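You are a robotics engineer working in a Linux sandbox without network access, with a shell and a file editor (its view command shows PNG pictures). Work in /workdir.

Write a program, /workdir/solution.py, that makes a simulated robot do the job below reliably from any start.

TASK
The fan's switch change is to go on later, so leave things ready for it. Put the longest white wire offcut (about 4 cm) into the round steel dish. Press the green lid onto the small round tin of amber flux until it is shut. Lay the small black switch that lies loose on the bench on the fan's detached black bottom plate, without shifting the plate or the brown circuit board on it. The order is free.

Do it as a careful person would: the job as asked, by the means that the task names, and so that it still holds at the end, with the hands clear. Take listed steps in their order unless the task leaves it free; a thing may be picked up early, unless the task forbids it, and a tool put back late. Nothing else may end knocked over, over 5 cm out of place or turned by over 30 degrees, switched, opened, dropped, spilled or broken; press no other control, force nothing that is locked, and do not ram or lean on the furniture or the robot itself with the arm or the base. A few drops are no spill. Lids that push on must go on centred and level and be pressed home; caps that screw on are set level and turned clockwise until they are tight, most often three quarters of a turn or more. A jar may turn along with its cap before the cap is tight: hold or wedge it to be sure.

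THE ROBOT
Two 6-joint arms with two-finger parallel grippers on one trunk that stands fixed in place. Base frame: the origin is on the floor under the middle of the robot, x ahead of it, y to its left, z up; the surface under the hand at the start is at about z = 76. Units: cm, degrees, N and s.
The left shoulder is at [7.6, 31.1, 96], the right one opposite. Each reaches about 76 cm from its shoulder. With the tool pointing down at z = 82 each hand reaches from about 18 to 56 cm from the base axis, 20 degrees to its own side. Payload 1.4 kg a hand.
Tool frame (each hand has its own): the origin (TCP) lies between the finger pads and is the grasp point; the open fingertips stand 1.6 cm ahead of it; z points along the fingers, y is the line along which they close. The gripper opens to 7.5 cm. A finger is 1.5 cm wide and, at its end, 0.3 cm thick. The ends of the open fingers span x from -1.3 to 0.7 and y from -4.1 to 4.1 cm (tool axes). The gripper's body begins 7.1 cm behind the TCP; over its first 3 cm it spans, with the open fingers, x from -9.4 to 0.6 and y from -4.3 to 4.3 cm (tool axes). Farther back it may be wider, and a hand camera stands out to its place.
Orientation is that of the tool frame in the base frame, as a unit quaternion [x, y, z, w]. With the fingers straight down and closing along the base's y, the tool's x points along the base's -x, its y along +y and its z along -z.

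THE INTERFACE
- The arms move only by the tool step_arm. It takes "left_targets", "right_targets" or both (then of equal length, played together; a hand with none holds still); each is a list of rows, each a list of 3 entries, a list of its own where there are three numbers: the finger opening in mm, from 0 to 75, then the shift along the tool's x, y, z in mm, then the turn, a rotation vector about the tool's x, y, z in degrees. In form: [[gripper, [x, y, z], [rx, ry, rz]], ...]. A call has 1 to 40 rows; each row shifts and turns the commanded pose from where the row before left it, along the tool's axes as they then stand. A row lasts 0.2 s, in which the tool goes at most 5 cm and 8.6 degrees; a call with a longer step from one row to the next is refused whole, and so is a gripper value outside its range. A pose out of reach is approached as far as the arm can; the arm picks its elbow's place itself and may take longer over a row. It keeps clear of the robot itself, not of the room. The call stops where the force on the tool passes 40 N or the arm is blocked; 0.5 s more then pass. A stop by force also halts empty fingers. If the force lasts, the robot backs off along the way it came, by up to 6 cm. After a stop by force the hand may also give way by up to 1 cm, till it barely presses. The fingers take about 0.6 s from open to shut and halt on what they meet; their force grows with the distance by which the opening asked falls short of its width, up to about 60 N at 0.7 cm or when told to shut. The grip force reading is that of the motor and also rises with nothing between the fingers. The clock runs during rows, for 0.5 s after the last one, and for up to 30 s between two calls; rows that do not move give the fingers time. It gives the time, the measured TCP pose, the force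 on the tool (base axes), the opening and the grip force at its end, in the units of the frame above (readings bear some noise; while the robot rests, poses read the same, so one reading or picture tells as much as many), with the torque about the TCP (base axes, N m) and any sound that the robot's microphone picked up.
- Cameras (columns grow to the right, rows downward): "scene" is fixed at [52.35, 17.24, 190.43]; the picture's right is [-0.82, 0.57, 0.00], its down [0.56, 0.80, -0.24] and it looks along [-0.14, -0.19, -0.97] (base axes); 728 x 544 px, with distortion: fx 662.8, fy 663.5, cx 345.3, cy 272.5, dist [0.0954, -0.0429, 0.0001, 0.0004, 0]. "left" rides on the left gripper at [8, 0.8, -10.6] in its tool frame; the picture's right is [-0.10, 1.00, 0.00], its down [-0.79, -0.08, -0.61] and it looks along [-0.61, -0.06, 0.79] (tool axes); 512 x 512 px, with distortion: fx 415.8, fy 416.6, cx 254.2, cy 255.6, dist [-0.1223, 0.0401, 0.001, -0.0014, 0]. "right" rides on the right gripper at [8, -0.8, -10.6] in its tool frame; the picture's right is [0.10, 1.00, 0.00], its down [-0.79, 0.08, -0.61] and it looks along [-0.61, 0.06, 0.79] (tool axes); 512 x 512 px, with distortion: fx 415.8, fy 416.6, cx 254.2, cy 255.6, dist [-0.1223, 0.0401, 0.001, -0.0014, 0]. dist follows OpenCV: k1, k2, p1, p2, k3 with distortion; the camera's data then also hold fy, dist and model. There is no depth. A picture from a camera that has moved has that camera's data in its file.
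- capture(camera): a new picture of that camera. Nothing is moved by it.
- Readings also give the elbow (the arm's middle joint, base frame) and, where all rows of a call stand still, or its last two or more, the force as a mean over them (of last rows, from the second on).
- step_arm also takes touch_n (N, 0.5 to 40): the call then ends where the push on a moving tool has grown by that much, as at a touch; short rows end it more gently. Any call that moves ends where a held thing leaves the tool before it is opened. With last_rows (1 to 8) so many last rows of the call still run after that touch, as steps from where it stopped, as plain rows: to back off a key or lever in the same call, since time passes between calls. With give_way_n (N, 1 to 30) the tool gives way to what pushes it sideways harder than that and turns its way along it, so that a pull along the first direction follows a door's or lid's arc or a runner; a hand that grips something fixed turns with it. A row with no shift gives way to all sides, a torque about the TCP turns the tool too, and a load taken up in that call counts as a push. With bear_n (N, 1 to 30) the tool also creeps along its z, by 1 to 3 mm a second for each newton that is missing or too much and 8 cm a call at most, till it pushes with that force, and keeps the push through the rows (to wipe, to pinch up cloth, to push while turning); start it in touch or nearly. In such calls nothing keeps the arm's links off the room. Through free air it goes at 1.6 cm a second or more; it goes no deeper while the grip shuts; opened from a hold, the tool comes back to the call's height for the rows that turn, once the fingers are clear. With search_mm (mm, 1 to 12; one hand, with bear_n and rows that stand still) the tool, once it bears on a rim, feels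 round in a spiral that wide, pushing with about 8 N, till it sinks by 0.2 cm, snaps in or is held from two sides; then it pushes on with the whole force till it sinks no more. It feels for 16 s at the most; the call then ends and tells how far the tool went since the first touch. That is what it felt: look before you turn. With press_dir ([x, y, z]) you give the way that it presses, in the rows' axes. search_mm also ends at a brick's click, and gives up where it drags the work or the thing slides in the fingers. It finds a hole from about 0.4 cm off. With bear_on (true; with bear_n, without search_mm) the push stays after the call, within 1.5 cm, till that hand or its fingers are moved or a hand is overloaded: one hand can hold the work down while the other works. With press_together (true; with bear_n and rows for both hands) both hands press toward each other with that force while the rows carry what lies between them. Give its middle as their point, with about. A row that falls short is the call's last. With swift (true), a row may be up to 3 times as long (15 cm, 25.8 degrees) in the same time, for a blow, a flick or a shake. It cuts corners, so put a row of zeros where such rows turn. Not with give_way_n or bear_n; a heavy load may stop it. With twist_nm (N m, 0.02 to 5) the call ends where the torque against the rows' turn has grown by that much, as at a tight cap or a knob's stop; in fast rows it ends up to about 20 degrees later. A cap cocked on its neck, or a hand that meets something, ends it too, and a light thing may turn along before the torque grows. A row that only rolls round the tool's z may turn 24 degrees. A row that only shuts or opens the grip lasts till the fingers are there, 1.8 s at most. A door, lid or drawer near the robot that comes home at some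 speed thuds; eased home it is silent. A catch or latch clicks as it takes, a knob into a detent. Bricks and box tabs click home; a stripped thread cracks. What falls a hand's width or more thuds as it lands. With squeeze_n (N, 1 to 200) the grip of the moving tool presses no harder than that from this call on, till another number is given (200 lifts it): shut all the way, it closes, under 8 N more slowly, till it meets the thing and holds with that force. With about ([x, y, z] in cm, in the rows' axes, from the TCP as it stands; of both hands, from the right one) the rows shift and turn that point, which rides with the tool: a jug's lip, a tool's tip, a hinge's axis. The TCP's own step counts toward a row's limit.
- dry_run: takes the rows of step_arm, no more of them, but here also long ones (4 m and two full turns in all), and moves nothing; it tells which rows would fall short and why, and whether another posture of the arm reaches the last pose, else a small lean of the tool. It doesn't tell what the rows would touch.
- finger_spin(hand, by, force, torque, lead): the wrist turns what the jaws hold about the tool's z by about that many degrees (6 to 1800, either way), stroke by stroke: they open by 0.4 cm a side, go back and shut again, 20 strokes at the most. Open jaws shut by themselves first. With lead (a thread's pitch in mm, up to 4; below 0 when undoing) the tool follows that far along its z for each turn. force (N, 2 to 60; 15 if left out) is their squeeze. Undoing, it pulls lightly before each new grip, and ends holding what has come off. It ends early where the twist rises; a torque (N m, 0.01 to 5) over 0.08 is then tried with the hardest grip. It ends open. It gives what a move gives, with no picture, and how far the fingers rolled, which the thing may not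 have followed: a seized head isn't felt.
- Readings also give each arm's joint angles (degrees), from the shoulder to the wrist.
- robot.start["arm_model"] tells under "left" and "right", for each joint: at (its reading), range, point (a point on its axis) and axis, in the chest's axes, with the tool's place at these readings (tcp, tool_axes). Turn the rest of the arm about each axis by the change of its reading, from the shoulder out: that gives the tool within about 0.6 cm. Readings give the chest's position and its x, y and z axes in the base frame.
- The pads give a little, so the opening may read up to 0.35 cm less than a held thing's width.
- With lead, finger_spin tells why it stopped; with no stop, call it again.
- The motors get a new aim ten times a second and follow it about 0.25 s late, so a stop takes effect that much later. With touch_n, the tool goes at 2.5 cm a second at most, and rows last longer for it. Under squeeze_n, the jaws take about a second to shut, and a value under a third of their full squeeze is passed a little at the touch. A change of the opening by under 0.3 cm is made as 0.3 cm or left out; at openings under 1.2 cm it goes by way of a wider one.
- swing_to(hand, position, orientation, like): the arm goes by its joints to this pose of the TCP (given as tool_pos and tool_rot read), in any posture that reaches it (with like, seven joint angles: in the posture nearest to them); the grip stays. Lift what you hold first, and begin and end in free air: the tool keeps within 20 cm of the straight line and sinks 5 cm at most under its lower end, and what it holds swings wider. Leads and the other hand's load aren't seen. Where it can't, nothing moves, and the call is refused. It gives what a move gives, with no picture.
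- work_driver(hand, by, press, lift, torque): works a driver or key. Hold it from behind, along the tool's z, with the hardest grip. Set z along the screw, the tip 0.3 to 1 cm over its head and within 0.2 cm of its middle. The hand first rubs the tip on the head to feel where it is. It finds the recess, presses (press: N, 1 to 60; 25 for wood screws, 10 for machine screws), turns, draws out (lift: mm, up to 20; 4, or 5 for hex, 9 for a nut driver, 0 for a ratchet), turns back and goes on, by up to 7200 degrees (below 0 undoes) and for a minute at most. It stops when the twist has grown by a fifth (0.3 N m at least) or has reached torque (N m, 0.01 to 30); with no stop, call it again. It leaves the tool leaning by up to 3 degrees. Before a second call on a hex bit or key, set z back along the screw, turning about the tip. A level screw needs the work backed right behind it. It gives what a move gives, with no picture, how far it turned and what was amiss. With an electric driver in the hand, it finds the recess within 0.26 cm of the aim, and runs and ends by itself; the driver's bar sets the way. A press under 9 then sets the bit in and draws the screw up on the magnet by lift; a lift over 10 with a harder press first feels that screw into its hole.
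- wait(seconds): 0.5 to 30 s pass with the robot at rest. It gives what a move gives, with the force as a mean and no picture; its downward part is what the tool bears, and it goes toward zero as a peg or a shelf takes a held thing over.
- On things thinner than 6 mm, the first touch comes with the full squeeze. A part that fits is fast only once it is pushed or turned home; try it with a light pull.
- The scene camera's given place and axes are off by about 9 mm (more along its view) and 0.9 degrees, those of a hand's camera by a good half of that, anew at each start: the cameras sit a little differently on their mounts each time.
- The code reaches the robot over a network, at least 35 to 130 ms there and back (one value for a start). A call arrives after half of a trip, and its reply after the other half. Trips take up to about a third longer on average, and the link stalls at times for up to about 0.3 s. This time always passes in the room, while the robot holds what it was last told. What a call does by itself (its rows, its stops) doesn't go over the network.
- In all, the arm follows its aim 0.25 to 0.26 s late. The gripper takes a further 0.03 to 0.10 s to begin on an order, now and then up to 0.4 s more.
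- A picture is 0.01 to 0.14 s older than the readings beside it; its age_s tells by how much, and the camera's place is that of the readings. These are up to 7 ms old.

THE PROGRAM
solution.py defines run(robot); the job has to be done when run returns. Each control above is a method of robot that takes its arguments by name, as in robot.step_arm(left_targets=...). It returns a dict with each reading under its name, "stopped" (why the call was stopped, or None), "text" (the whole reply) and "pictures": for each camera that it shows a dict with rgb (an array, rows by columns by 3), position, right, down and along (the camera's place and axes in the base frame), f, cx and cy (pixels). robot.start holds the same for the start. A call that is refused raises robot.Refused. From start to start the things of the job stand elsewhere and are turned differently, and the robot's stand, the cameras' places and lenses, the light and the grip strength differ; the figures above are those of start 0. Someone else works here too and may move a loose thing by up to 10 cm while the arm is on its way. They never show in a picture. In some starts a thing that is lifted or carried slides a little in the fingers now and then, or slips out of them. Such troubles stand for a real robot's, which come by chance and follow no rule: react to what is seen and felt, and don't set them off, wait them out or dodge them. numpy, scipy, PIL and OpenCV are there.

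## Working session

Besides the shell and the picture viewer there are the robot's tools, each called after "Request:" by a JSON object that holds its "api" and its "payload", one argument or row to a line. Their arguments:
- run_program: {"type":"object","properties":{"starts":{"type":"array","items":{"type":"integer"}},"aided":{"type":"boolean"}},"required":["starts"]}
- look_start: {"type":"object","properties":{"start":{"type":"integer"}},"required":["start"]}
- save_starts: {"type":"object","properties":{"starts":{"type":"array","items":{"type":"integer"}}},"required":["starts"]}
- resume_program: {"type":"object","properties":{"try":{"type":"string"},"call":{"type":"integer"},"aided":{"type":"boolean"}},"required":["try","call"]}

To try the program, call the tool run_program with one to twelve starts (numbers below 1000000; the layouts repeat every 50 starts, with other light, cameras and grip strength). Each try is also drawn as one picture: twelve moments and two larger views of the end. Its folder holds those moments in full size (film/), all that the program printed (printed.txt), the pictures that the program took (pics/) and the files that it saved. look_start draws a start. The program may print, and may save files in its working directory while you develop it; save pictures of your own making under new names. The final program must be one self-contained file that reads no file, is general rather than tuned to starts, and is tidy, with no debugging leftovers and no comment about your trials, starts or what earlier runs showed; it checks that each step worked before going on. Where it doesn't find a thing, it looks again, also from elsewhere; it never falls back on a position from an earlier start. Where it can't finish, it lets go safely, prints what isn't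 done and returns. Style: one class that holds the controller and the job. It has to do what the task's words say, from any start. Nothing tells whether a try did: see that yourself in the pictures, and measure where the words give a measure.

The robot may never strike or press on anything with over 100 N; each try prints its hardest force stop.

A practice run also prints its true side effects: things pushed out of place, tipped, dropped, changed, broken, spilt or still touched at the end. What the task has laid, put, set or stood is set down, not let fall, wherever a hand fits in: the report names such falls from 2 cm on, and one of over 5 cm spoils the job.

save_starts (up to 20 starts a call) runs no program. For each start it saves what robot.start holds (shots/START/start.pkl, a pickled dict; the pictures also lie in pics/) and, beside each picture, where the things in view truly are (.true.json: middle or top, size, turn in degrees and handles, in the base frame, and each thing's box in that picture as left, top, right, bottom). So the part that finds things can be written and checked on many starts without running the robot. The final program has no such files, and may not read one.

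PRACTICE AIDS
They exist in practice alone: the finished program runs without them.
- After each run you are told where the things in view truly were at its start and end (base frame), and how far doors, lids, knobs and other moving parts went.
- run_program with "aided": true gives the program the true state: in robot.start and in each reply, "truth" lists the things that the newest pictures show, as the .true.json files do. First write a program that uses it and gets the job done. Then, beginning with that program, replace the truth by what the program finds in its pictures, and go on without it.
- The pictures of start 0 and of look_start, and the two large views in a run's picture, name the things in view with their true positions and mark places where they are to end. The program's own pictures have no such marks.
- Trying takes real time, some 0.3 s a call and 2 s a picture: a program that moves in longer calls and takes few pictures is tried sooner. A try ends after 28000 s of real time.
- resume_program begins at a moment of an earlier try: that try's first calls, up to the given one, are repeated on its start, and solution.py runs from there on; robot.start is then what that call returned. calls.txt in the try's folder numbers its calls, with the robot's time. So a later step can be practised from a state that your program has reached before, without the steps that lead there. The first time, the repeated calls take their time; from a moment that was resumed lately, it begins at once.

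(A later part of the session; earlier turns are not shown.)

```bash
cd /workdir && cat src/job.py
```

```text
def combinations(*angles):
    return [grid.ravel() for grid in np.meshgrid(*angles)]


def yaw_of(axes):
    return heading(axes[:, 1]) - 90.0


def pitch_of(axes):
    return float(np.degrees(np.arcsin(-axes[2, 0])))


def slant(axes):
    """The way back along the fingers that rises by one."""
    return axes[:, 2] / axes[2, 2]


def gap(a, b):
    """The level distance between places."""
    return np.linalg.norm((a - b)[..., :2], axis=-1)


class Setback(Exception):
    """A step didn't go as it should; the job looks again and has another try."""


class OutOfReach(Setback):
    """This hand has no safe way to the place."""


class Job:
    """Drives the two arms, and does the job with them. Poses are those of the fingertips."""

    def __init__(self, robot):
        self.robot = robot
        self.reading = dict(robot.start)
        self.chest = np.array(robot.start["chest position"])
        self.models = robot.start["arm_model"]
        self.aim = {hand: self.pose(hand) for hand in SIDES}
        self.opening = {hand: self.width(hand) for hand in SIDES}
        self.mounts = {hand: self.calibrate(hand, robot.start["pictures"][hand]) for hand in SIDES}
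        self.parked = set()
        self.things = {}
        self.last_survey = None
        self.strays = {}
        self.offsets = {}
        self.misses = {name: [] for name in KINDS}
        self.fetched_from = {name: [] for name in KINDS}
        self.shortfalls = {hand: [] for hand in SIDES}
        self.load = None
        self.done = set()
        self.open_tin = None
        self.covered = False
        self.snapped = False

    # The job

    def run(self):
        steps = {"wire": (self.stow_wire, "the white wire offcut is not in the dish"),
                 "switch": (self.lay_switch, "the switch is not on the bottom plate"),
                 "lid": (self.shut_tin, "the flux tin is not shut")}
        faults = {}
        for name in list(steps) * TRIES:
            if name not in self.done:
                step, fault = steps[name]
                try:
                    self.tidy_up()
                    self.survey()
                    step()
                    self.done.add(name)
                except (Setback, self.robot.Refused) as setback:
                    faults[name] = f"{fault} ({setback})"
        self.tidy_up()
        undone = [fault for name, fault in faults.items() if name not in self.done]
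        print("Not done: " + "; ".join(undone) if undone else "Done.")

    def stow_wire(self):
        hand = self.carrier("dish")
        if self.lies_on("wire", "dish"):
            return
        self.fetch(hand, "wire", self.wire_grips)
        axes = self.drop_axes(hand, "dish")
        self.bring(hand, "dish", axes, -3.0, 6.3)
        self.sight("dish", self.look(hand), 5.0)
        self.set_down(hand, self.goal("dish") - along(yaw_of(axes)), axes)
        self.confirm(hand, "wire", "dish")

    def lay_switch(self):
        hand = self.carrier("plate")
        if self.lies_on("switch", "plate"):
            return
        self.fetch(hand, "switch", self.switch_grips)
        axes = self.drop_axes(hand, "plate")
        self.bring(hand, "plate", axes, -3.0, 7.3)
        self.sight("plate", self.look(hand), 5.0)
        self.set_down(hand, self.goal("plate"), axes)
        self.confirm(hand, "switch", "plate")

    def shut_tin(self):
        if self.snapped:
            return
        self.need("lid")
        lid = self.things["lid"].position
        self.covered = self.open_tin is not None and gap(lid, self.open_tin) < 4.5
        if self.covered:
            self.things["tin"] = sighting(self.open_tin)
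            self.relay(self.nearer_hand(lid), "lid", self.lid_grips)
            raise Setback("the lid sat askew on the tin")
        self.need("tin")
        self.open_tin = self.things["tin"].position
        hand = min(SIDES, key=lambda side: gap(self.shoulder(side), self.open_tin) / 4
                   + min(self.seating_grips(side, self.things["lid"])[1].min(), MOST_EFFORT))
        self.fetch(hand, "lid", self.seating_grips, self.lid_grips)
        self.seat_lid(hand)
        for _ in range(2):
            self.press_lid(hand)
            if self.snapped:
                return
        raise Setback("the lid didn't snap home")

    def confirm(self, hand, name, holder):
        """See from close by that a thing lies in the dish, or on the plate."""
        axes = self.aim[hand][1]
        for back, height in ((2.0, 4.5), (0.5, 7.0), (3.5, 6.0)):
            self.go(hand, self.goal(holder) + height * UP - back * along(yaw_of(axes)), axes)
            view = self.look(hand)
            seen = KINDS[holder].spot(view, self.things[holder], 5.0)
            if seen:
                self.things[holder] = seen
                match, half = (match_wire, 4.2) if name == "wire" else (match_switch, 1.8)
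                if match(view, self.goal(holder), half).score > 0.34:
                    return
        raise Setback(f"the {name} wasn't seen where it belongs")

    def lies_on(self, name, holder):
        """Whether the scene camera has seen a thing arrive in the dish, or on the plate."""
        inside = 0.92 * KINDS[holder].radius
        return name in self.strays and gap(self.strays[name], self.things[holder].position) < inside

    def tidy_up(self):
        """Put back whatever is held, and take both hands clear of the bench."""
        for attempt in range(4):
            try:
                if self.load and self.holding():
                    hand, (place, axes) = self.load.hand, self.load.home
                    if attempt:
                        place = self.clear_spot()
                        axes = tool_axes(self.bearing(hand, place), 8.0)
                    self.set_down(hand, place, axes)
                self.load = None
                for hand in SIDES:
                    self.park(hand)
                return
            except (Setback, self.robot.Refused):
                continue

    # Finding things

    def survey(self):
        """Find things in the scene camera, the large ones first, so that their parts aren't taken for small ones."""
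        view = make_view(self.robot.capture(camera="scene")["pictures"]["scene"])
        self.things = {}
        for name, body in KINDS.items():
            if name == "lid" or name not in self.done:
                found = [seen for seen in body.find(view, *body.area) if all(
                    gap(seen.position, other.position) > KINDS[key].radius for key, other in self.things.items())]
                if found:
                    self.things[name] = max(found, key=lambda seen: self.promise(name, seen))
        if self.last_survey:
            self.follow_strays(view, *self.last_survey)
        self.last_survey = view, {name: thing.position for name, thing in self.things.items()}

    def follow_strays(self, view, earlier, places):
        """A small thing that has left its place lies where else the picture has changed, on whatever ground.

        The circuit board is left out, as its lamps change by themselves.
        """
        changes = [seen.position for seen in find_changes(view, earlier, *WHOLE_AREA)]
        explained = [places[name] for name in ("lid", "tin", "wire", "switch") if name in places]
        if "plate" in self.things:
            explained += list(placed(BOARD_LINE, np.r_[self.things["plate"].position, self.things["plate"].yaw]))
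        fresh = [change for change in changes if all(gap(change, place) > 4.0 for place in explained)]
        for name in {"wire", "switch"} - self.done:
            if fresh and name in places and any(gap(change, places[name]) < 3.0 for change in changes):
                self.strays[name] = fresh[0]
            if name in self.strays and self.looks_in_vain(name, self.strays[name]) < 2:
                self.things[name] = sighting(self.strays[name])
                self.things[name].certain = True

    def promise(self, name, seen):
        """A find counts for less where a hand has looked in vain, and toward the borders of the search."""
        middle, half = KINDS[name].area
        outlying = np.linalg.norm(np.maximum(np.abs(seen.position[:2] - middle) - 0.75 * half, 0))
        return seen.score * 0.4 ** self.looks_in_vain(name, seen.position) * np.exp(-outlying / 6)

    def looks_in_vain(self, name, place):
        return sum(gap(missed, place) < 4.0 for missed in self.misses[name])

    def need(self, name):
        if name not in self.things or len(self.misses[name]) >= 3:
            self.search(name)

    def search(self, name):
        """Look for a thing with the hand cameras, all over the bench."""
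        self.misses[name] = []
        self.things.pop(name, None)
        for hand, side in SIDES.items():
            for x, y in ((30, 24), (30, 8), (46, 8), (46, 24)):
                near = sighting((x, side * y))
                axes = tool_axes(self.bearing(hand, near.position), 10.0)
                self.travel(hand, np.array([x + 3.0, side * y, TRAVEL_Z]), axes)
                seen = KINDS[name].spot(self.look(hand), near, 12.0)
                if seen:
                    self.things[name] = seen
                    self.park(hand)
                    return
            self.park(hand)
        raise Setback(f"the {name} wasn't found")

    def sight(self, name, view, half):
        """Spot a thing in a hand's view, within `half` of its last place."""
        near = self.things[name]
        seen = KINDS[name].spot(view, near, half)
        if seen is None or gap(seen.position, near.position) > half:
            if not near.tracked:
                self.misses[name].append(near.position)
            raise Setback(f"the {name} isn't where it was")
        seen.tracked = True
        self.things[name] = seen
        return seen

    def visit(self, hand, name):
        """Look at a thing from above, and shift all that the scene camera found into line with this hand.

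        A stray may lie among clutter, so the first look for it is narrowed by the shift that the last visit needed.
        """
        place = self.things[name].position
        roll, pitch = combinations((0, -30, 30), (0, 10, 20, 30))
        axes = tool_axes(self.bearing(hand, place) + roll, pitch)
        first = not self.looks_in_vain(name, place)
        back = 1.0 if first else 4.0
        try:
            axes = self.choose(hand, name, place + 9.0 * UP, axes, pitch / 20 + np.abs(roll) / 30)
            self.travel(hand, place + (8.0 + back) * slant(axes) - back * along(yaw_of(axes)), axes)
        except Setback:
            self.misses[name].append(place)
            raise
        narrow = first and self.things[name].certain and hand in self.offsets
        shift = self.offsets[hand] if narrow else np.zeros(3)
        seen = self.sight(name, moved_view(self.look(hand), -shift), 3.0 if narrow else 7.0)
        self.offsets[hand] = shift + (seen.position - place) * [1, 1, 0]
        for thing in self.things.values():
            thing.position = thing.position + (shift if thing is seen else self.offsets[hand])

    def goal(self, name):
        """The point of a thing on which the job lays another."""
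        thing = self.things[name]
        if name == "plate":
            return placed(CLEAR_PATCH, np.r_[thing.position, thing.yaw])
        return thing.position + (DISH_FLOOR if name == "dish" else RIM_HEIGHT) * UP

    # Choosing hands and grips

    def shoulder(self, hand):
        return self.chest + self.models[hand]["point"][0]

    def bearing(self, hand, place):
        return heading(place - self.shoulder(hand))

    def nearer_hand(self, place):
        return min(SIDES, key=lambda hand: gap(self.shoulder(hand), place))

    def carrier(self, holder):
        self.need(holder)
        return self.nearer_hand(self.goal(holder))

    def overlap(self, points, targets):
        """How far any of these points (rows of them) come into the robot, other things or a hollow target's wall.

        At the tin the hand needs more room over the robot, as it presses by aiming deeper.
        """
        x, y, z = np.moveaxis(points, -1, 0)
        depths = [np.zeros_like(z), np.minimum(ROBOT_FRONT - x, ROBOT_TOP + PRESS_DEPTH * (targets == ("tin",)) - z)]
        if "plate" in self.things:
            depths += [np.minimum(self.things["plate"].position[1] - offset - y, BENCH_Z + height - z)
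                       for offset, height in CLUTTER]
        for name, thing in self.things.items():
            body, distance = KINDS[name], gap(points, thing.position)
            if name not in targets or body.hollow:
                inside = np.minimum(body.radius - distance, distance - body.hollow if name in targets else np.inf)
                depths.append(np.minimum(inside + 1.2, BENCH_Z + body.height + 0.8 - z))
        return np.max(depths, axis=(0, -1))

    def strain(self, hand, tip, axes):
        return arm_strain(self.models[hand], tip - self.chest, axes)

    def effort(self, hand, name, tip, axes, shut=False):
        """For rows of tool axes: how hard it is to come down to a thing with the fingertips at `tip`.

        Poses like those of which the arm has fallen short count as harder.
        """
        strain = np.maximum(self.strain(hand, tip, axes), self.strain(hand, tip + 5.0 * UP, axes))
        for missed_tip, missed_axes in self.shortfalls[hand]:
            apart = np.degrees(np.linalg.norm(turn_between(missed_axes, axes), axis=-1))
            strain += 5.0 * np.exp(-(apart / 15.0) ** 2 - (np.linalg.norm(missed_tip - tip) / 10.0) ** 2)
        targets = ("lid", "tin") if name == "lid" and self.covered else (name,)
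        return strain + 6.0 * self.overlap(hand_points(tip, axes, 0.0 if shut else KINDS[name].opening), targets)

    def choose(self, hand, name, tip, axes, cost, shut=False):
        cost = cost + self.effort(hand, name, tip, axes, shut)
        if cost.min() > MOST_EFFORT:
            raise OutOfReach(f"the {hand} hand has no safe way to the {name}")
        return axes[cost.argmin()]

    def wire_grips(self, hand, wire):
        """Fingers across the wire; it turns into line as they shut."""
        flip, skew, pitch, lean = combinations((0, 180), (0, -12, 12, -25, 25), (-15, -8, 0, 8, 15, 22, 30), (0, -8, 8))
        cost = (skew / 15) ** 2 + ((pitch - 5) / 20) ** 2 + (lean / 6) ** 2
        return tool_axes(wire.yaw + flip + skew, pitch, lean), cost

    def switch_grips(self, hand, switch):
        """Fingers on the switch's flange, pitched so that it won't come down on the plate button first."""
        flip, skew, pitch, lean = combinations((0, 180), (0, -10, 10), (-15, -8, 0, 8, 15, 22, 30), (0, -8, 8))
        pitch_change = pitch_of(self.drop_axes(self.carrier("plate"), "plate")) - pitch
        dip = SWITCH_DIP + np.where(flip, pitch_change, -pitch_change)
        cost = (np.maximum(dip - 20, 0) / 6) ** 2 + (np.minimum(dip, 0) / 12) ** 2
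        cost += (skew / 8) ** 2 + ((pitch - 12) / 20) ** 2 + (lean / 6) ** 2
< truncated lines 330-398 >
...     self.go(hand, thing.position + top + rise * slant(axes), axes)
            thing = self.sight(name, self.look(hand), 2.5)
        self.grip(hand, 0.0, SQUEEZE)
        self.go(hand, thing.position + top + 1.2 * UP, axes)
        if not self.lower(hand, thing.position + top, 2.0):
            raise Setback(f"the {name} wasn't felt under the fingertips")
        del self.things[name]
        way = self.clearest(thing.position + 6.5 * np.array([along(yaw) for yaw in FULL_TURN])) - thing.position
        self.go(hand, self.aim[hand][0] + way, axes, pace=0.4)
        self.nudge(hand, 4.0 * UP)
        self.things[name] = sighting(thing.position + way / 2)
        self.travel(hand, self.things[name].position + 9.0 * slant(axes), axes)
        self.things[name] = sighting(self.sight(name, self.look(hand), 5.0).position)
        self.park(hand)

    def pick(self, hand, name, grips):
        """Come down on a thing, looking again on the way, and lift it.

        The touch of the bench tells by how much the hand is lower than it reads (`sink`), which corrects the last look.
        """
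        self.visit(hand, name)
        body, thing = KINDS[name], self.things[name]
        level, (axes, cost) = turn(thing.tilt), grips(hand, thing)
        axes = level.T @ self.choose(hand, name, thing.position, level @ axes, cost)
        self.opening[hand] = body.opening
        planned, tilts, sink, rises = thing.position, [], 0.0, (6.0, 2.1, 0.0)
        for _ in range(3):
            for rise in rises:
                self.go(hand, thing.position + (sink + body.height + 0.9) * UP + rise * slant(axes), level @ axes)
                view = self.look(hand)
                thing = self.sight(name, moved_view(view, -sink * UP), 2.5)
                if gap(thing.position, planned) > 3.0:
                    raise Setback(f"the {name} isn't where the grip was planned for")
                tilts.append(thing.tilt)
                level = turn(np.mean(tilts, axis=0))
            touched = self.lower(hand, thing.position + sink * UP, 0.0 if name == "lid" and self.covered else 1.5)
            tip, now = self.pose(hand)
            sink = hand_points(tip, now, body.opening)[:, 2].min() - BENCH_Z if touched else 0.0
            thing = self.sight(name, moved_view(view, -sink * UP), 2.5)
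            if gap(thing.position, tip) < 0.55:
                break
            self.nudge(hand, 4.0 * UP)
            rises = (3.6, 0.0)
        else:
            raise Setback(f"the fingers didn't come down round the {name}")
        if touched:
            self.nudge(hand, 0.6 * UP)
        tip, now = self.pose(hand)
        self.grip(hand, body.width + 1.0)
        self.grip(hand, 0.0, SQUEEZE)
        self.load = SimpleNamespace(hand=hand, name=name, home=(tip, self.aim[hand][1]), tilt=np.mean(tilts, axis=0),
                                    foot=(thing.position + sink * UP - tip) @ now)
        del self.things[name]
        self.go(hand, tip + 3.0 * UP, self.aim[hand][1], pace=1.0)
        if not self.holding():
            raise Setback(f"the {name} didn't stay in the fingers")

    def holding(self):
        width = KINDS[self.load.name].width
        return max(0.15, width - 0.6) < self.width(self.load.hand) < width + 0.7

    def bring(self, hand, holder, axes, ahead, height):
        """Carry the load to where the hand can see its goal."""
        place = self.goal(holder) * [1, 1, 0] + (BENCH_Z + height) * UP
        self.carry(hand, place + ahead * along(yaw_of(axes)), axes)

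    def set_down(self, hand, place, axes):
        """Lower the load till it or the fingertips rest on what is there, and let go."""
        self.carry(hand, place + 3.2 * UP, axes)
        self.settle(hand, place + 1.6 * UP, 0.4)
        if not self.lower(hand, place, 1.5, steer=False):
            raise Setback(f"nothing was felt under the {self.load.name}")
        self.release(hand)

    def release(self, hand):
        self.nudge(hand, 0.5 * UP)
        self.grip(hand, min(7.5, self.width(hand) + 1.4), 200.0)
        self.load = None
        self.nudge(hand, 4.0 * UP)

    # The lid

    def seat_lid(self, hand):
        """Set the lid on the tin, level and centred by seeing both in one picture, and let go."""
        swing = self.swing(hand, self.load.home[0], self.goal("tin"))
        self.things["tin"].tilt = swing @ self.load.tilt
        self.bring(hand, "tin", swing @ self.load.home[1], 2.0, RIM_HEIGHT + 5.0)
        tin = self.sight("tin", self.look_past_lid(hand)[0], 5.0)
        rim, upright = self.goal("tin"), turn(tin.tilt) @ UP
        for _ in range(3):
            for height in (3.6, 2.6, 1.8):
                self.settle(hand, rim + height * UP - self.pose(hand)[1] @ self.load.foot, 0.12)
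                lid, rim = self.lid_over_rim(hand, rim)
                target = self.pose(hand)[0] + rim - lid[:3] + ((lid[:3] - rim) @ upright) * (upright - UP)
                askew = np.cross(normal_of(lid), upright)
                if height > 2.0 and np.linalg.norm(askew) > np.radians(4.0):
                    self.go(hand, self.aim[hand][0], turn(askew) @ self.aim[hand][1])
            self.lower(hand, target, 1.2)
            tip = self.pose(hand)[0]
            if gap(tip, target) < 0.25 or tip[2] < target[2] - 0.4:
                break
            self.nudge(hand, 6.0 * UP)
        else:
            raise Setback("the lid didn't come down centred")
        self.things["lid"] = sighting(rim, foot=rim[2] - 0.4)
        self.release(hand)

    def look_past_lid(self, hand):
        """A view in which the held lid is masked, and the lid's pose."""
        view, (tip, axes) = self.look(hand), self.pose(hand)
        guess = np.r_[tip + axes @ self.load.foot, self.things["tin"].tilt[:2]]
        lid, found = fit_lid(view, guess, (0.5, 0.5, 0.3, 0.08, 0.08))
        if found < 0.5:
            raise Setback("the lid has slipped in the fingers")
        self.load.foot = (lid[:3] - tip) @ axes
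        hide(view, lid_outline(view, lid)[0], 7)
        return view, lid

    def lid_over_rim(self, hand, rim):
        """The pose of the held lid, and the middle of the tin's rim as it shows beside the lid."""
        view, lid = self.look_past_lid(hand)
        x, found = fit_rim(view, np.r_[rim, self.things["tin"].tilt[:2]], (0.4, 0.4, 0.04, 0.002, 0.002), (8, 4, 2))
        if found < 0.12 and lid[2] - rim[2] > 2.2:
            raise Setback("the tin isn't under the lid")
        return lid, x[:3] if found > 0.18 else rim

    def press_lid(self, hand):
        """Press on the lid's middle with shut fingertips till it snaps home.

        A lid that lies off centre tips down where it overhangs, so it is also pushed toward its high side.
        """
        lid, axes = self.sight("lid", self.look(hand), 2.5), self.aim[hand][1]
        top = lid.position + KINDS["lid"].height * UP - axes @ [0.3, 0.0, 0.0]
        uphill = np.cross(UP, lid.tilt - self.things["tin"].tilt)
        tipped = np.linalg.norm(uphill) > np.radians(5.0)
        self.nudge(hand, 2.0 * UP)
        self.grip(hand, 0.0, 2 * SQUEEZE)
        self.go(hand, top + 1.2 * UP, axes)
        self.lower(hand, top, 1.5)
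        centred = self.pose(hand)[0] + (0.6 * unit(uphill) if tipped else 0.0)
        try:
            for depth in [0.0] * (4 if tipped else 0) + [0.35] * 34:
                if self.snapped or np.linalg.norm(self.force(hand)) > PRESS_FORCE:
                    break
                self.nudge(hand, 0.6 * (centred - self.pose(hand)[0]) * [1, 1, 0] - depth * UP)
        finally:
            self.go(hand, self.pose(hand)[0], axes, pace=1.0)
            self.nudge(hand, 3.5 * UP)

    # The arms

    def pose(self, hand):
        axes = Rotation.from_quat(self.reading[hand + "_tool_rot"]).as_matrix()
        return self.reading[hand + "_tool_pos"] + axes @ TIP, axes

    def width(self, hand):
        return self.reading[hand + "_gripper_width"]

    def force(self, hand):
        return self.reading[hand + "_wrist_force"]

    def command(self, hand, poses, **options):
        """Move the commanded pose through these poses, one a row."""
        rows, (tip, axes), before = [], self.aim[hand], self.pose(hand)
        lead, twist = tip - before[0], axes @ before[1].T
        for next_tip, next_axes in poses:
            shift = (next_tip - next_axes @ TIP - tip + axes @ TIP) @ axes
            rows.append([10.0 * self.opening[hand], (10 * shift).tolist(),
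                         np.degrees(turn_between(axes, next_axes) @ axes).tolist()])
            tip, axes = next_tip, next_axes
        reply = self.robot.step_arm(**{hand + "_targets": rows}, **options)
        self.reading.update(reply)
        self.parked.discard(hand)
        self.snapped |= "snap" in str(reply.get("heard"))
        after = self.pose(hand)
        if reply["stopped"] or gap(after[0], tip) > 7.0:
            self.aim[hand] = after
            raise Setback(reply["stopped"] or f"the {hand} arm didn't follow")
        if "as far as the arm can" in reply["text"]:
            self.aim[hand] = after[0] + lead, twist @ after[1]
            self.shortfalls[hand].append((tip, axes))
            raise Setback(f"the {hand} arm fell short")
        self.aim[hand] = tip, axes

    def go(self, hand, tip, axes, pace=2.0, heights=None):
        """An eased move in a straight line, or at the `heights` asked for along it.

        The wrist rolls the way that keeps it off its limit.
        """
        start, start_axes = self.aim[hand]
        bearings = np.array([self.bearing(hand, start), self.bearing(hand, tip)])
        yaws = bearings + wrap([yaw_of(start_axes), yaw_of(axes)] - bearings)
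        roll = np.radians(yaws[1] - yaws[0]) * UP
        bend = turn_between(start_axes, turn(-roll) @ axes)
        angle = np.degrees(np.linalg.norm(roll) + np.linalg.norm(bend))
        count = int(np.ceil(max(np.linalg.norm(tip - start) / pace, angle / 5.5, 1)))
        shares = np.arange(1, count + 1) / count
        shares -= 0.4 * np.sin(2 * np.pi * shares) / (2 * np.pi)
        points = start + np.outer(shares, tip - start)
        if heights:
            points[:, 2] = heights(points)
        poses = [(point, turn(share * roll) @ turn(share * bend) @ start_axes) for point, share in zip(points, shares)]
        for first in range(0, count, 40):
            self.command(hand, poses[first:first + 40])

    def nudge(self, hand, shift):
        self.go(hand, self.aim[hand][0] + shift, self.aim[hand][1], pace=1.0)

    def settle(self, hand, tip, tolerance):
        """Come down to a point by the readings, making up for the arm's sag and friction."""
        for _ in range(5):
            error = tip - self.pose(hand)[0]
            if np.linalg.norm(error[:2]) < tolerance and error[2] > -0.25 - tolerance:
                break
            self.nudge(hand, np.r_[0.9 * error[:2], min(0.0, 0.7 * error[2])])

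    def lower(self, hand, tip, beyond, steer=True):
        """Creep down over a point, at most `beyond` past it; tells whether something stopped the hand."""
        heights, forces = [], []
        for _ in range(36):
            now = self.pose(hand)[0]
            if now[2] < tip[2] - beyond + 0.1:
                break
            if now[2] > self.aim[hand][0][2]:
                heights.append(now[2])
                forces.append(self.force(hand)[2])
            steps = 3 if now[2] < tip[2] + 1.6 else 5
            descents = -np.diff(heights)[-steps:]
            stalled = len(descents) == steps and descents.mean() < 0.07 and descents[-1] < 0.1
            if stalled or (forces and forces[-1] - min(forces) > 7.0):
                if steps > 3:
                    raise Setback("the hand met something on its way down")
                return True
            self.nudge(hand, np.r_[steer * np.clip(0.5 * (tip - now)[:2], -0.2, 0.2), -0.25])
        return False

    def grip(self, hand, opening, squeeze=None):
        self.opening[hand] = opening
        self.command(hand, [self.aim[hand]] * (2 if opening else 4), **({"squeeze_n": squeeze} if squeeze else {}))

    def travel(self, hand, tip, axes):
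        """Take an empty hand somewhere, well over all that stands on the bench."""
        if self.aim[hand][0][2] < TRAVEL_Z:
            self.rise(hand)
        self.opening[hand] = 7.5
        self.go(hand, np.r_[tip[:2], max(tip[2], TRAVEL_Z)], axes, pace=3.0)
        if tip[2] < TRAVEL_Z:
            self.go(hand, tip, axes)

    def rise(self, hand):
        """Straight up, or slanting where the arm wouldn't reach."""
        tip, axes = self.aim[hand]
        tops = [np.r_[tip[:2], TRAVEL_Z] + out * along(self.bearing(hand, tip)) for out in (0.0, -4.0, -8.0, 4.0)]
        self.go(hand, min(tops, key=lambda top: np.isinf(self.strain(hand, top, axes[None])[0])), axes, pace=3.0)

    def carry(self, hand, tip, axes):
        """Take the load somewhere: low over the bare bench, and rising in time for what stands on it."""
        start, start_axes = self.aim[hand]
        girth = KINDS[self.load.name].radius + 2.0

        def heights(points):
            slopes = [end[2] - gap(points, end) for end in (start, tip)]
            for name, thing in self.things.items():
                clearance = np.maximum(gap(points, thing.position) - KINDS[name].radius - girth, 0.0)
                slopes.append(BENCH_Z + KINDS[name].height + 2.2 - clearance)
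            return np.maximum(np.max(slopes, axis=0), np.clip(self.load.home[0][2], BENCH_Z, BENCH_Z + 1.0) + 3.0)

        if heights(start) > start[2] + 0.5:
            self.go(hand, np.r_[start[:2], heights(start)], start_axes)
        self.go(hand, tip, axes, heights=heights)
        if self.aim[hand][0][2] > tip[2] + 0.1:
            self.go(hand, tip, axes)
        if not self.holding():
            raise Setback(f"the {self.load.name} slipped out of the fingers")

    def park(self, hand):
        """Up and out to the side, clear of the scene camera's view and of the other arm."""
        if hand not in self.parked:
            self.travel(hand, PARK * [1, SIDES[hand], 1], tool_axes(20.0 * SIDES[hand]))
            if np.linalg.norm(self.aim[hand][0] - self.pose(hand)[0]) > 1.5:
                self.aim[hand] = self.pose(hand)
            self.parked.add(hand)

    # The hand cameras

    def calibrate(self, hand, picture):
        """A hand camera's true place and axes in the tool frame."""
        view, (tip, axes) = make_view(picture), self.pose(hand)
        view.place, view.axes = (view.place - tip) @ axes + TIP, axes.T @ view.axes
        return fit_camera_mount(view, self.width(hand))[0]

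    def look(self, hand):
        view, (tip, axes) = make_view(self.robot.capture(camera=hand)["pictures"][hand]), self.pose(hand)
        view.place, view.axes = tip + axes @ (self.mounts[hand].place - TIP), axes @ self.mounts[hand].axes
        hide_gripper(view, tip - axes @ TIP, axes, self.width(hand))
        return view


def run(robot):
    Job(robot).run()
```

```bash
cd /workdir && sed -n 326,412p src/job.py
```

```text
        pitch_change = pitch_of(self.drop_axes(self.carrier("plate"), "plate")) - pitch
        dip = SWITCH_DIP + np.where(flip, pitch_change, -pitch_change)
        cost = (np.maximum(dip - 20, 0) / 6) ** 2 + (np.minimum(dip, 0) / 12) ** 2
        cost += (skew / 8) ** 2 + ((pitch - 12) / 20) ** 2 + (lean / 6) ** 2
        return tool_axes(switch.yaw + flip + skew, pitch, lean), cost

    def lid_grips(self, hand, lid):
        roll, pitch = combinations(np.arange(-105, 106, 15), np.arange(0, 31, 5))
        return tool_axes(self.bearing(hand, lid.position) + roll, pitch), (roll / 70) ** 2 + (pitch / 17) ** 2

    def seating_grips(self, hand, lid):
        """Grips on the lid that the arm can repeat over the tin, so that the lid arrives there level."""
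        axes, cost = self.lid_grips(hand, lid)
        rim = self.goal("tin")
        at_tin = self.effort(hand, "tin", rim, self.swing(hand, lid.position, rim) @ axes)
        return axes, cost + at_tin + self.effort(hand, "lid", lid.position, axes) / 2

    def swing(self, hand, start, end):
        """The turn of the whole arm about its shoulder from one place to another."""
        return turn(np.radians(self.bearing(hand, end) - self.bearing(hand, start)) * UP)

    def drop_axes(self, hand, holder):
        place = self.goal(holder)
        bearing = self.bearing(hand, place)
        roll, pitch = combinations((0, -20, 20), np.arange(0, 41, 4))
        cost = (roll / 20) ** 2 + ((pitch - 10) / 25) ** 2
        return self.choose(hand, holder, place + 1.5 * along(bearing), tool_axes(bearing + roll, pitch), cost)

    def clear_spot(self):
        """A clear place on the bench between the two arms."""
        return self.clearest(np.column_stack(combinations(np.arange(29.0, 42.0), np.arange(-12.0, 13.0), [BENCH_Z])))

    def clearest(self, places):
        """The place that leaves most room to the robot and to other things, and lies nearest the bench's middle."""
        crowding = [1.5 * (ROBOT_FRONT + 11.0 - places[:, 0])]
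        crowding += [KINDS[name].radius + 7.0 - gap(places, thing.position) for name, thing in self.things.items()]
        return places[np.argmin(gap(places, BENCH_MIDDLE) + 5.0 * np.maximum(crowding, 0.0).sum(axis=0))]

    # Picking and placing

    def fetch(self, hand, name, grips, relay_grips=None):
        """Take a thing in this hand. If it can't get at it, the other hand first lays it between the two.

        From a place where two tries have come to nothing, it is first dragged away.
        """
        self.need(name)
        place = self.things[name].position
        self.fetched_from[name].append(place)
        if sum(gap(place, earlier) < 2.0 for earlier in self.fetched_from[name]) in (3, 5):
            self.drag(self.nearer_hand(place), name)
        try:
            self.pick(hand, name, grips)
        except OutOfReach:
            self.park(hand)
            self.relay(next(side for side in SIDES if side != hand), name, relay_grips or grips)
            self.pick(hand, name, grips)

    def relay(self, hand, name, grips):
        self.pick(hand, name, grips)
        place, axes = self.clear_spot(), turn(-self.load.tilt) @ self.load.home[1]
        self.set_down(hand, place, turn(np.radians(self.bearing(hand, place) - yaw_of(axes)) * UP) @ axes)
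        self.things[name] = sighting(place)
        self.park(hand)

    def drag(self, hand, name):
        """Draw a thing some way toward clearer bench, under the shut fingertips."""
        self.visit(hand, name)
        thing, top = self.things[name], KINDS[name].height * UP
        axes, cost = self.lid_grips(hand, thing)
        axes = self.choose(hand, name, thing.position + top, axes, cost, shut=True)
        self.opening[hand] = 2.0
        for rise in (6.0, 2.5):
            self.go(hand, thing.position + top + rise * slant(axes), axes)
            thing = self.sight(name, self.look(hand), 2.5)
        self.grip(hand, 0.0, SQUEEZE)
        self.go(hand, thing.position + top + 1.2 * UP, axes)
        if not self.lower(hand, thing.position + top, 2.0):
            raise Setback(f"the {name} wasn't felt under the fingertips")
        del self.things[name]
        way = self.clearest(thing.position + 6.5 * np.array([along(yaw) for yaw in FULL_TURN])) - thing.position
        self.go(hand, self.aim[hand][0] + way, axes, pace=0.4)
        self.nudge(hand, 4.0 * UP)
        self.things[name] = sighting(thing.position + way / 2)
        self.travel(hand, self.things[name].position + 9.0 * slant(axes), axes)
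        self.things[name] = sighting(self.sight(name, self.look(hand), 5.0).position)
        self.park(hand)
```

```bash
cd /workdir && cat src/geo.py src/vis1.py src/vis3.py
```

```text
# Geometry

def unit(v):
    v = np.asarray(v, float)
    return v / np.linalg.norm(v, axis=-1, keepdims=True)


def turn(rotvec):
    return Rotation.from_rotvec(rotvec).as_matrix()


def turn_between(start, end):
    """Rotation vector (base axes) that takes one orientation to another."""
    return Rotation.from_matrix(end @ np.swapaxes(start, -1, -2)).as_rotvec()


def tool_axes(yaw, pitch=0.0, lean=0.0):
    """Fingers down with the camera behind them, pitched toward the heading `yaw` and leaning to its left."""
    angles = np.stack(np.broadcast_arrays(yaw, np.negative(pitch), lean), axis=-1)
    return Rotation.from_euler("ZYX", angles, degrees=True).as_matrix() * [-1.0, 1.0, -1.0]


def wrap(degrees):
    return (degrees + 180.0) % 360.0 - 180.0


def heading(v):
    return float(np.degrees(np.arctan2(v[1], v[0])))


def along(degrees):
    return np.array([np.cos(np.radians(degrees)), np.sin(np.radians(degrees)), 0.0])


def polyline(corners, spacing):
    """Points spread over a polyline, and the line's direction at each."""
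    points, tangents = [], []
    corners = np.asarray(corners, float)
    for a, b in zip(corners[:-1], corners[1:]):
        n = max(1, int(round(np.linalg.norm(b - a) / spacing)))
        points.append(a + np.outer((np.arange(n) + 0.5) / n, b - a))
        tangents.append(np.tile(unit(b - a), (n, 1)))
    return np.vstack(points), np.vstack(tangents)


# Pictures, and outlines in them

def make_view(picture):
    """A picture with its lens and pose. `hidden` marks pixels that show the robot."""
    axes = np.column_stack([picture["right"], picture["down"], picture["along"]])
    rgb = np.asarray(picture["rgb"], np.float32)
    lens = np.array([[picture["f"], 0, picture["cx"]], [0, picture.get("fy", picture["f"]), picture["cy"]], [0, 0, 1]])
    return SimpleNamespace(rgb=rgb, grey=rgb.mean(axis=2), lens=lens,
                           dist=np.array(picture.get("dist", [0] * 5), float),
                           place=np.array(picture["position"], float),
                           axes=Rotation.from_matrix(axes).as_matrix(),
                           hidden=np.zeros(rgb.shape[:2], np.float32))


def project(view, points):
    q = (np.asarray(points, float) - view.place) @ view.axes
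    depth = np.maximum(q[..., 2], 1e-3)
    x, y = np.clip(q[..., 0] / depth, -2, 2), np.clip(q[..., 1] / depth, -2, 2)
    k1, k2, p1, p2, k3 = view.dist
    r2 = np.minimum(x * x + y * y, 1.2)
    gain = 1 + r2 * (k1 + r2 * (k2 + r2 * k3))
    u = x * gain + 2 * p1 * x * y + p2 * (r2 + 2 * x * x)
    v = y * gain + 2 * p2 * x * y + p1 * (r2 + 2 * y * y)
    return np.stack([u, v], axis=-1) * np.diag(view.lens)[:2] + view.lens[:2, 2]


def sample(image, pixels, outside=None):
    pixels = np.asarray(pixels, np.float32)
    grid = pixels if pixels.ndim == 3 else pixels.reshape(1, -1, 2)
    border = cv2.BORDER_REPLICATE if outside is None else cv2.BORDER_CONSTANT
    values = cv2.remap(image, grid, None, cv2.INTER_LINEAR, borderMode=border, borderValue=outside or 0)
    return values.reshape(pixels.shape[:-1] + image.shape[2:])


def in_sight(view, pixels):
    return sample(view.hidden, pixels, outside=1.0) < 0.01


def edge_pixels(view, points, tangents):
    """Pixels of an outline, and its normals in the picture (to the right of its course)."""
    pixels = project(view, points)
    course = unit(project(view, points + 0.01 * tangents) - pixels + 1e-12)
    return pixels, np.stack([-course[..., 1], course[..., 0]], axis=-1)


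def edge_strength(image, pixels, normals, gap=1.5):
    return sample(image, pixels + gap * normals) - sample(image, pixels - gap * normals)


def fit_outline(view, image, outline, guess, leeway, reaches, least, ridge=False):
    """Fit a model's outline to the steps (or bright lines) of an image.

    `outline(x)` gives pixels and normals that point to the brighter side; `leeway` is how far
    each parameter may stray from `guess`. Gives the parameters, and for each outline point
    whether it is in sight and whether an edge of at least `least` was found on it.
    """
    guess = np.asarray(guess, float)
    x = guess.copy()
    for reach in reaches:
        pixels, normals = outline(x)
        steps = np.arange(-reach, reach + 0.01, 0.5)
        probes = pixels[:, None] + steps[None, :, None] * normals[:, None]
        side = normals[:, None]
        if ridge:
            response = sample(image, probes) - 0.5 * (sample(image, probes + 2.5 * side)
                                                      + sample(image, probes - 2.5 * side))
        else:
            response = edge_strength(image, probes, side, 1.0)
        best = np.argmax(response * (1 - 0.4 * (steps / reach) ** 2), axis=1).clip(1, len(steps) - 2)
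        before, peak, after = (response[np.arange(len(best)), best + k] for k in (-1, 0, 1))
        shift = steps[best] + np.clip(0.25 * (after - before) / np.maximum(2 * peak - before - after, 1e-6), -0.5, 0.5)
        found = pixels + shift[:, None] * normals
        seen = in_sight(view, found)
        used = seen & (peak > least)
        if used.sum() < 8:
            return x, seen, np.zeros_like(seen)
        scale = max(0.6, reach / 5)
        for _ in range(4):
            def misfit(p):
                return ((outline(p)[0] - found) * normals).sum(axis=1)
            error = misfit(x)
            slopes = np.column_stack([(misfit(x + 1e-3 * d) - error) * 1e3 for d in np.diag(leeway)])
            weighted = slopes.T * (used / (scale ** 2 + error ** 2))
            step = np.linalg.solve(weighted @ slopes + np.eye(len(x)), weighted @ error + (x - guess) / leeway)
            x = x - leeway * step
    return x, seen, used & (np.abs(misfit(x)) < 1.2)


# The hand cameras, the lid and the rim of the tin

def moved_view(view, shift, rotvec=(0.0, 0.0, 0.0)):
    return SimpleNamespace(**{**vars(view), "place": view.place + shift, "axes": turn(rotvec) @ view.axes})


def log_grey(view, blur=0.8):
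    return cv2.GaussianBlur(np.log(view.grey + 10), (0, 0), blur)


def fit_camera_mount(view, opening):
    """Correct a hand camera's pose (given in tool axes) by the fingers that it sees."""
    points, tangents = polyline(FINGER + [0, opening / 2, 0], 0.2)
    points, tangents = np.vstack([points, points * MIRROR]), np.vstack([-tangents, tangents * MIRROR])
    image = log_grey(view)
    span = np.arange(-1.8, 1.81, 0.2)
    shifts = np.stack(np.meshgrid(span, span, span), axis=-1).reshape(-1, 3)
    pixels, normals = edge_pixels(view, points[None, ::2] - shifts[:, None], tangents[None, ::2])
    shift = shifts[np.clip(edge_strength(image, pixels, normals, 4), -0.3, 0.3).mean(axis=1).argmax()]
    x, _, on_edge = fit_outline(view, image, lambda p: edge_pixels(moved_view(view, p[:3], p[3:]), points, tangents),
                                np.r_[shift, 0, 0, 0], np.repeat([0.5, 0.006], 3), (8, 4, 2), 0.04)
    return moved_view(view, x[:3], x[3:]), on_edge.mean()


def hide(view, outline, border):
    pixels = outline.round().astype(np.int32)
    cv2.fillPoly(view.hidden, [pixels], 1.0)
    cv2.polylines(view.hidden, [pixels], True, 1.0, border)


def hide_gripper(view, position, axes, opening):
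    outline = np.vstack([FINGER[0] + [-2.5, 0, -3], FINGER, FINGER[-1] + [0.1, 1.1, -1.5]]) + [0, opening / 2, 0]
    body = np.array([[0.7, -9, -5.5], [0.7, 0, -5.5], [0.7, 9, -5.5], [0.7, 9, -7.5], [0.7, -9, -7.5], [0.7, -9, -5.5]])
    for shape in (outline, outline * MIRROR, body):
        hide(view, project(view, position + polyline(shape, 0.1)[0] @ axes.T), 5)
    view.hidden[int(0.85 * len(view.hidden)):] = 1.0


def circle(x, radius, height=0.0, count=96):
    """A circle round x[:3], tilted by x[3:5], and its direction (clockwise from above)."""
    angles = np.linspace(0, 2 * np.pi, count, endpoint=False)
    radial = np.column_stack([np.cos(angles), np.sin(angles), np.zeros(count)])
    axes = turn([x[3], x[4], 0.0])
    return x[:3] + (radius * radial + height * UP) @ axes.T, np.cross(radial, UP) @ axes.T


def normal_of(x):
    return turn([x[3], x[4], 0.0]) @ UP


def greenness(rgb):
    return (rgb[..., 1] - 0.5 * (rgb[..., 0] + rgb[..., 2])) / (rgb.sum(axis=-1) + 40)


def lid_outline(view, x):
    """The lid's silhouette: at each bearing, the outermost of its profile's circles."""
    rings = [edge_pixels(view, *circle(x, radius, height)) for radius, height in LID_PROFILE]
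    pixels, inward = np.array([ring[0] for ring in rings]), rings[1][1]
    outermost = (pixels * inward).sum(axis=2).argmin(axis=0)
    return pixels[outermost, np.arange(len(inward))], inward


def fit_lid(view, guess, leeway=(1.0, 1.0, 1.0, 0.08, 0.08)):
    """The lid's pose (middle of its lower edge, two tilts), and the share of its outline found."""
    image = greenness(cv2.GaussianBlur(view.rgb, (0, 0), 0.8))
    x, _, on_edge = fit_outline(view, image, lambda p: lid_outline(view, p), guess, np.array(leeway),
                                (16, 10, 5, 3, 2), 0.012)
    return x, on_edge.mean()


def fit_rim(view, guess, leeway, reaches):
    """The pose of the tin's bright rim, and the share of it found."""
    image = np.log(cv2.GaussianBlur(view.rgb[..., 1] + 2 * view.rgb[..., 2], (0, 0), 0.8) + 60)
    x, _, on_edge = fit_outline(view, image, lambda p: edge_pixels(view, *circle(p, RIM_RADIUS)), guess,
                                np.array(leeway), reaches, 0.06, ridge=True)
    return x, on_edge.mean()


# Spotting things from close by, within `half` of where they were last seen

def spot_wire(view, near, half):
    if near.tracked or near.certain:
        best = match_wire(view, near.position, half, near.yaw + (np.arange(-9, 10, 3) if near.tracked else HALF_TURN))
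        return best if best.score > 0.55 else None
    return next((seen for seen in find_wire(view, near.position, half + WIRE_LENGTH / 2) if seen.score > 0.3), None)


def spot_switch(view, near, half):
    if near.tracked:
        best = match_switch(view, near.position, half, near.yaw + np.arange(-15, 16, 5))
        return best if best.score > 0.28 else None
    places = [] if near.certain else [seen.position for seen in find_switch(view, near.position, half)[:3]]
    best = max([match_switch(view, place, 2.0) for place in places]
               + [match_switch(view, near.position, half if near.certain else 2.0)], key=lambda seen: seen.score)
    return best if best.score > 0.38 else None


def spot_lid(view, near, half):
    places = [near.position] + [seen.position for seen in find_lid(view, near.position, half + 3.0)[:2]]
    x, found = max((fit_lid(view, np.r_[place, 0, 0]) for place in places), key=lambda fit: fit[1])
    return sighting(x, 0.0, found, x[2], x[3:]) if found > 0.6 else None


def spot_tin(view, near, half):
    places = [near.position] + [seen.position for seen in find_tin(view, near.position, half)[:2]]
    fits = [fit_rim(view, np.r_[place + RIM_HEIGHT * UP, near.tilt[:2]], (1.0, 1.0, 0.6, 0.01, 0.01), (12, 8, 4, 2))
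            for place in places]
    x, found = max(fits, key=lambda fit: fit[1])
    return sighting(x, 0.0, found, x[2] - RIM_HEIGHT, x[3:]) if found > 0.3 else None


def spot_dish(view, near, half):
    return next((seen for seen in find_dish(view, near.position, half) if seen.score > 0.36), None)


def spot_plate(view, near, half):
    seen = match_housing(view, near, half)
    return seen if seen.score > 0.45 else None


def kind(find, spot, area, radius, height, hollow=0.0, opening=3.0, width=0.0):
    """How a thing is found from afar and spotted from close by, the room that it takes, and how it is held."""
    return SimpleNamespace(**locals())


KINDS = {"plate": kind(find_plate, spot_plate, FAR_AREA, 10.5, 4.0),
         "dish": kind(find_dish, spot_dish, FAR_AREA, 7.5, DISH_HEIGHT, hollow=5.5),
         "lid": kind(find_lid, spot_lid, NEAR_AREA, 2.9, 0.8, opening=7.5, width=5.8),
         "tin": kind(find_tin, spot_tin, NEAR_AREA, 2.7, RIM_HEIGHT, opening=6.0),
         "wire": kind(find_wire, spot_wire, NEAR_AREA, 2.0, 0.4, opening=2.0, width=0.4),
         "switch": kind(find_switch, spot_switch, NEAR_AREA, 1.8, 1.5, opening=3.2, width=1.2)}
```

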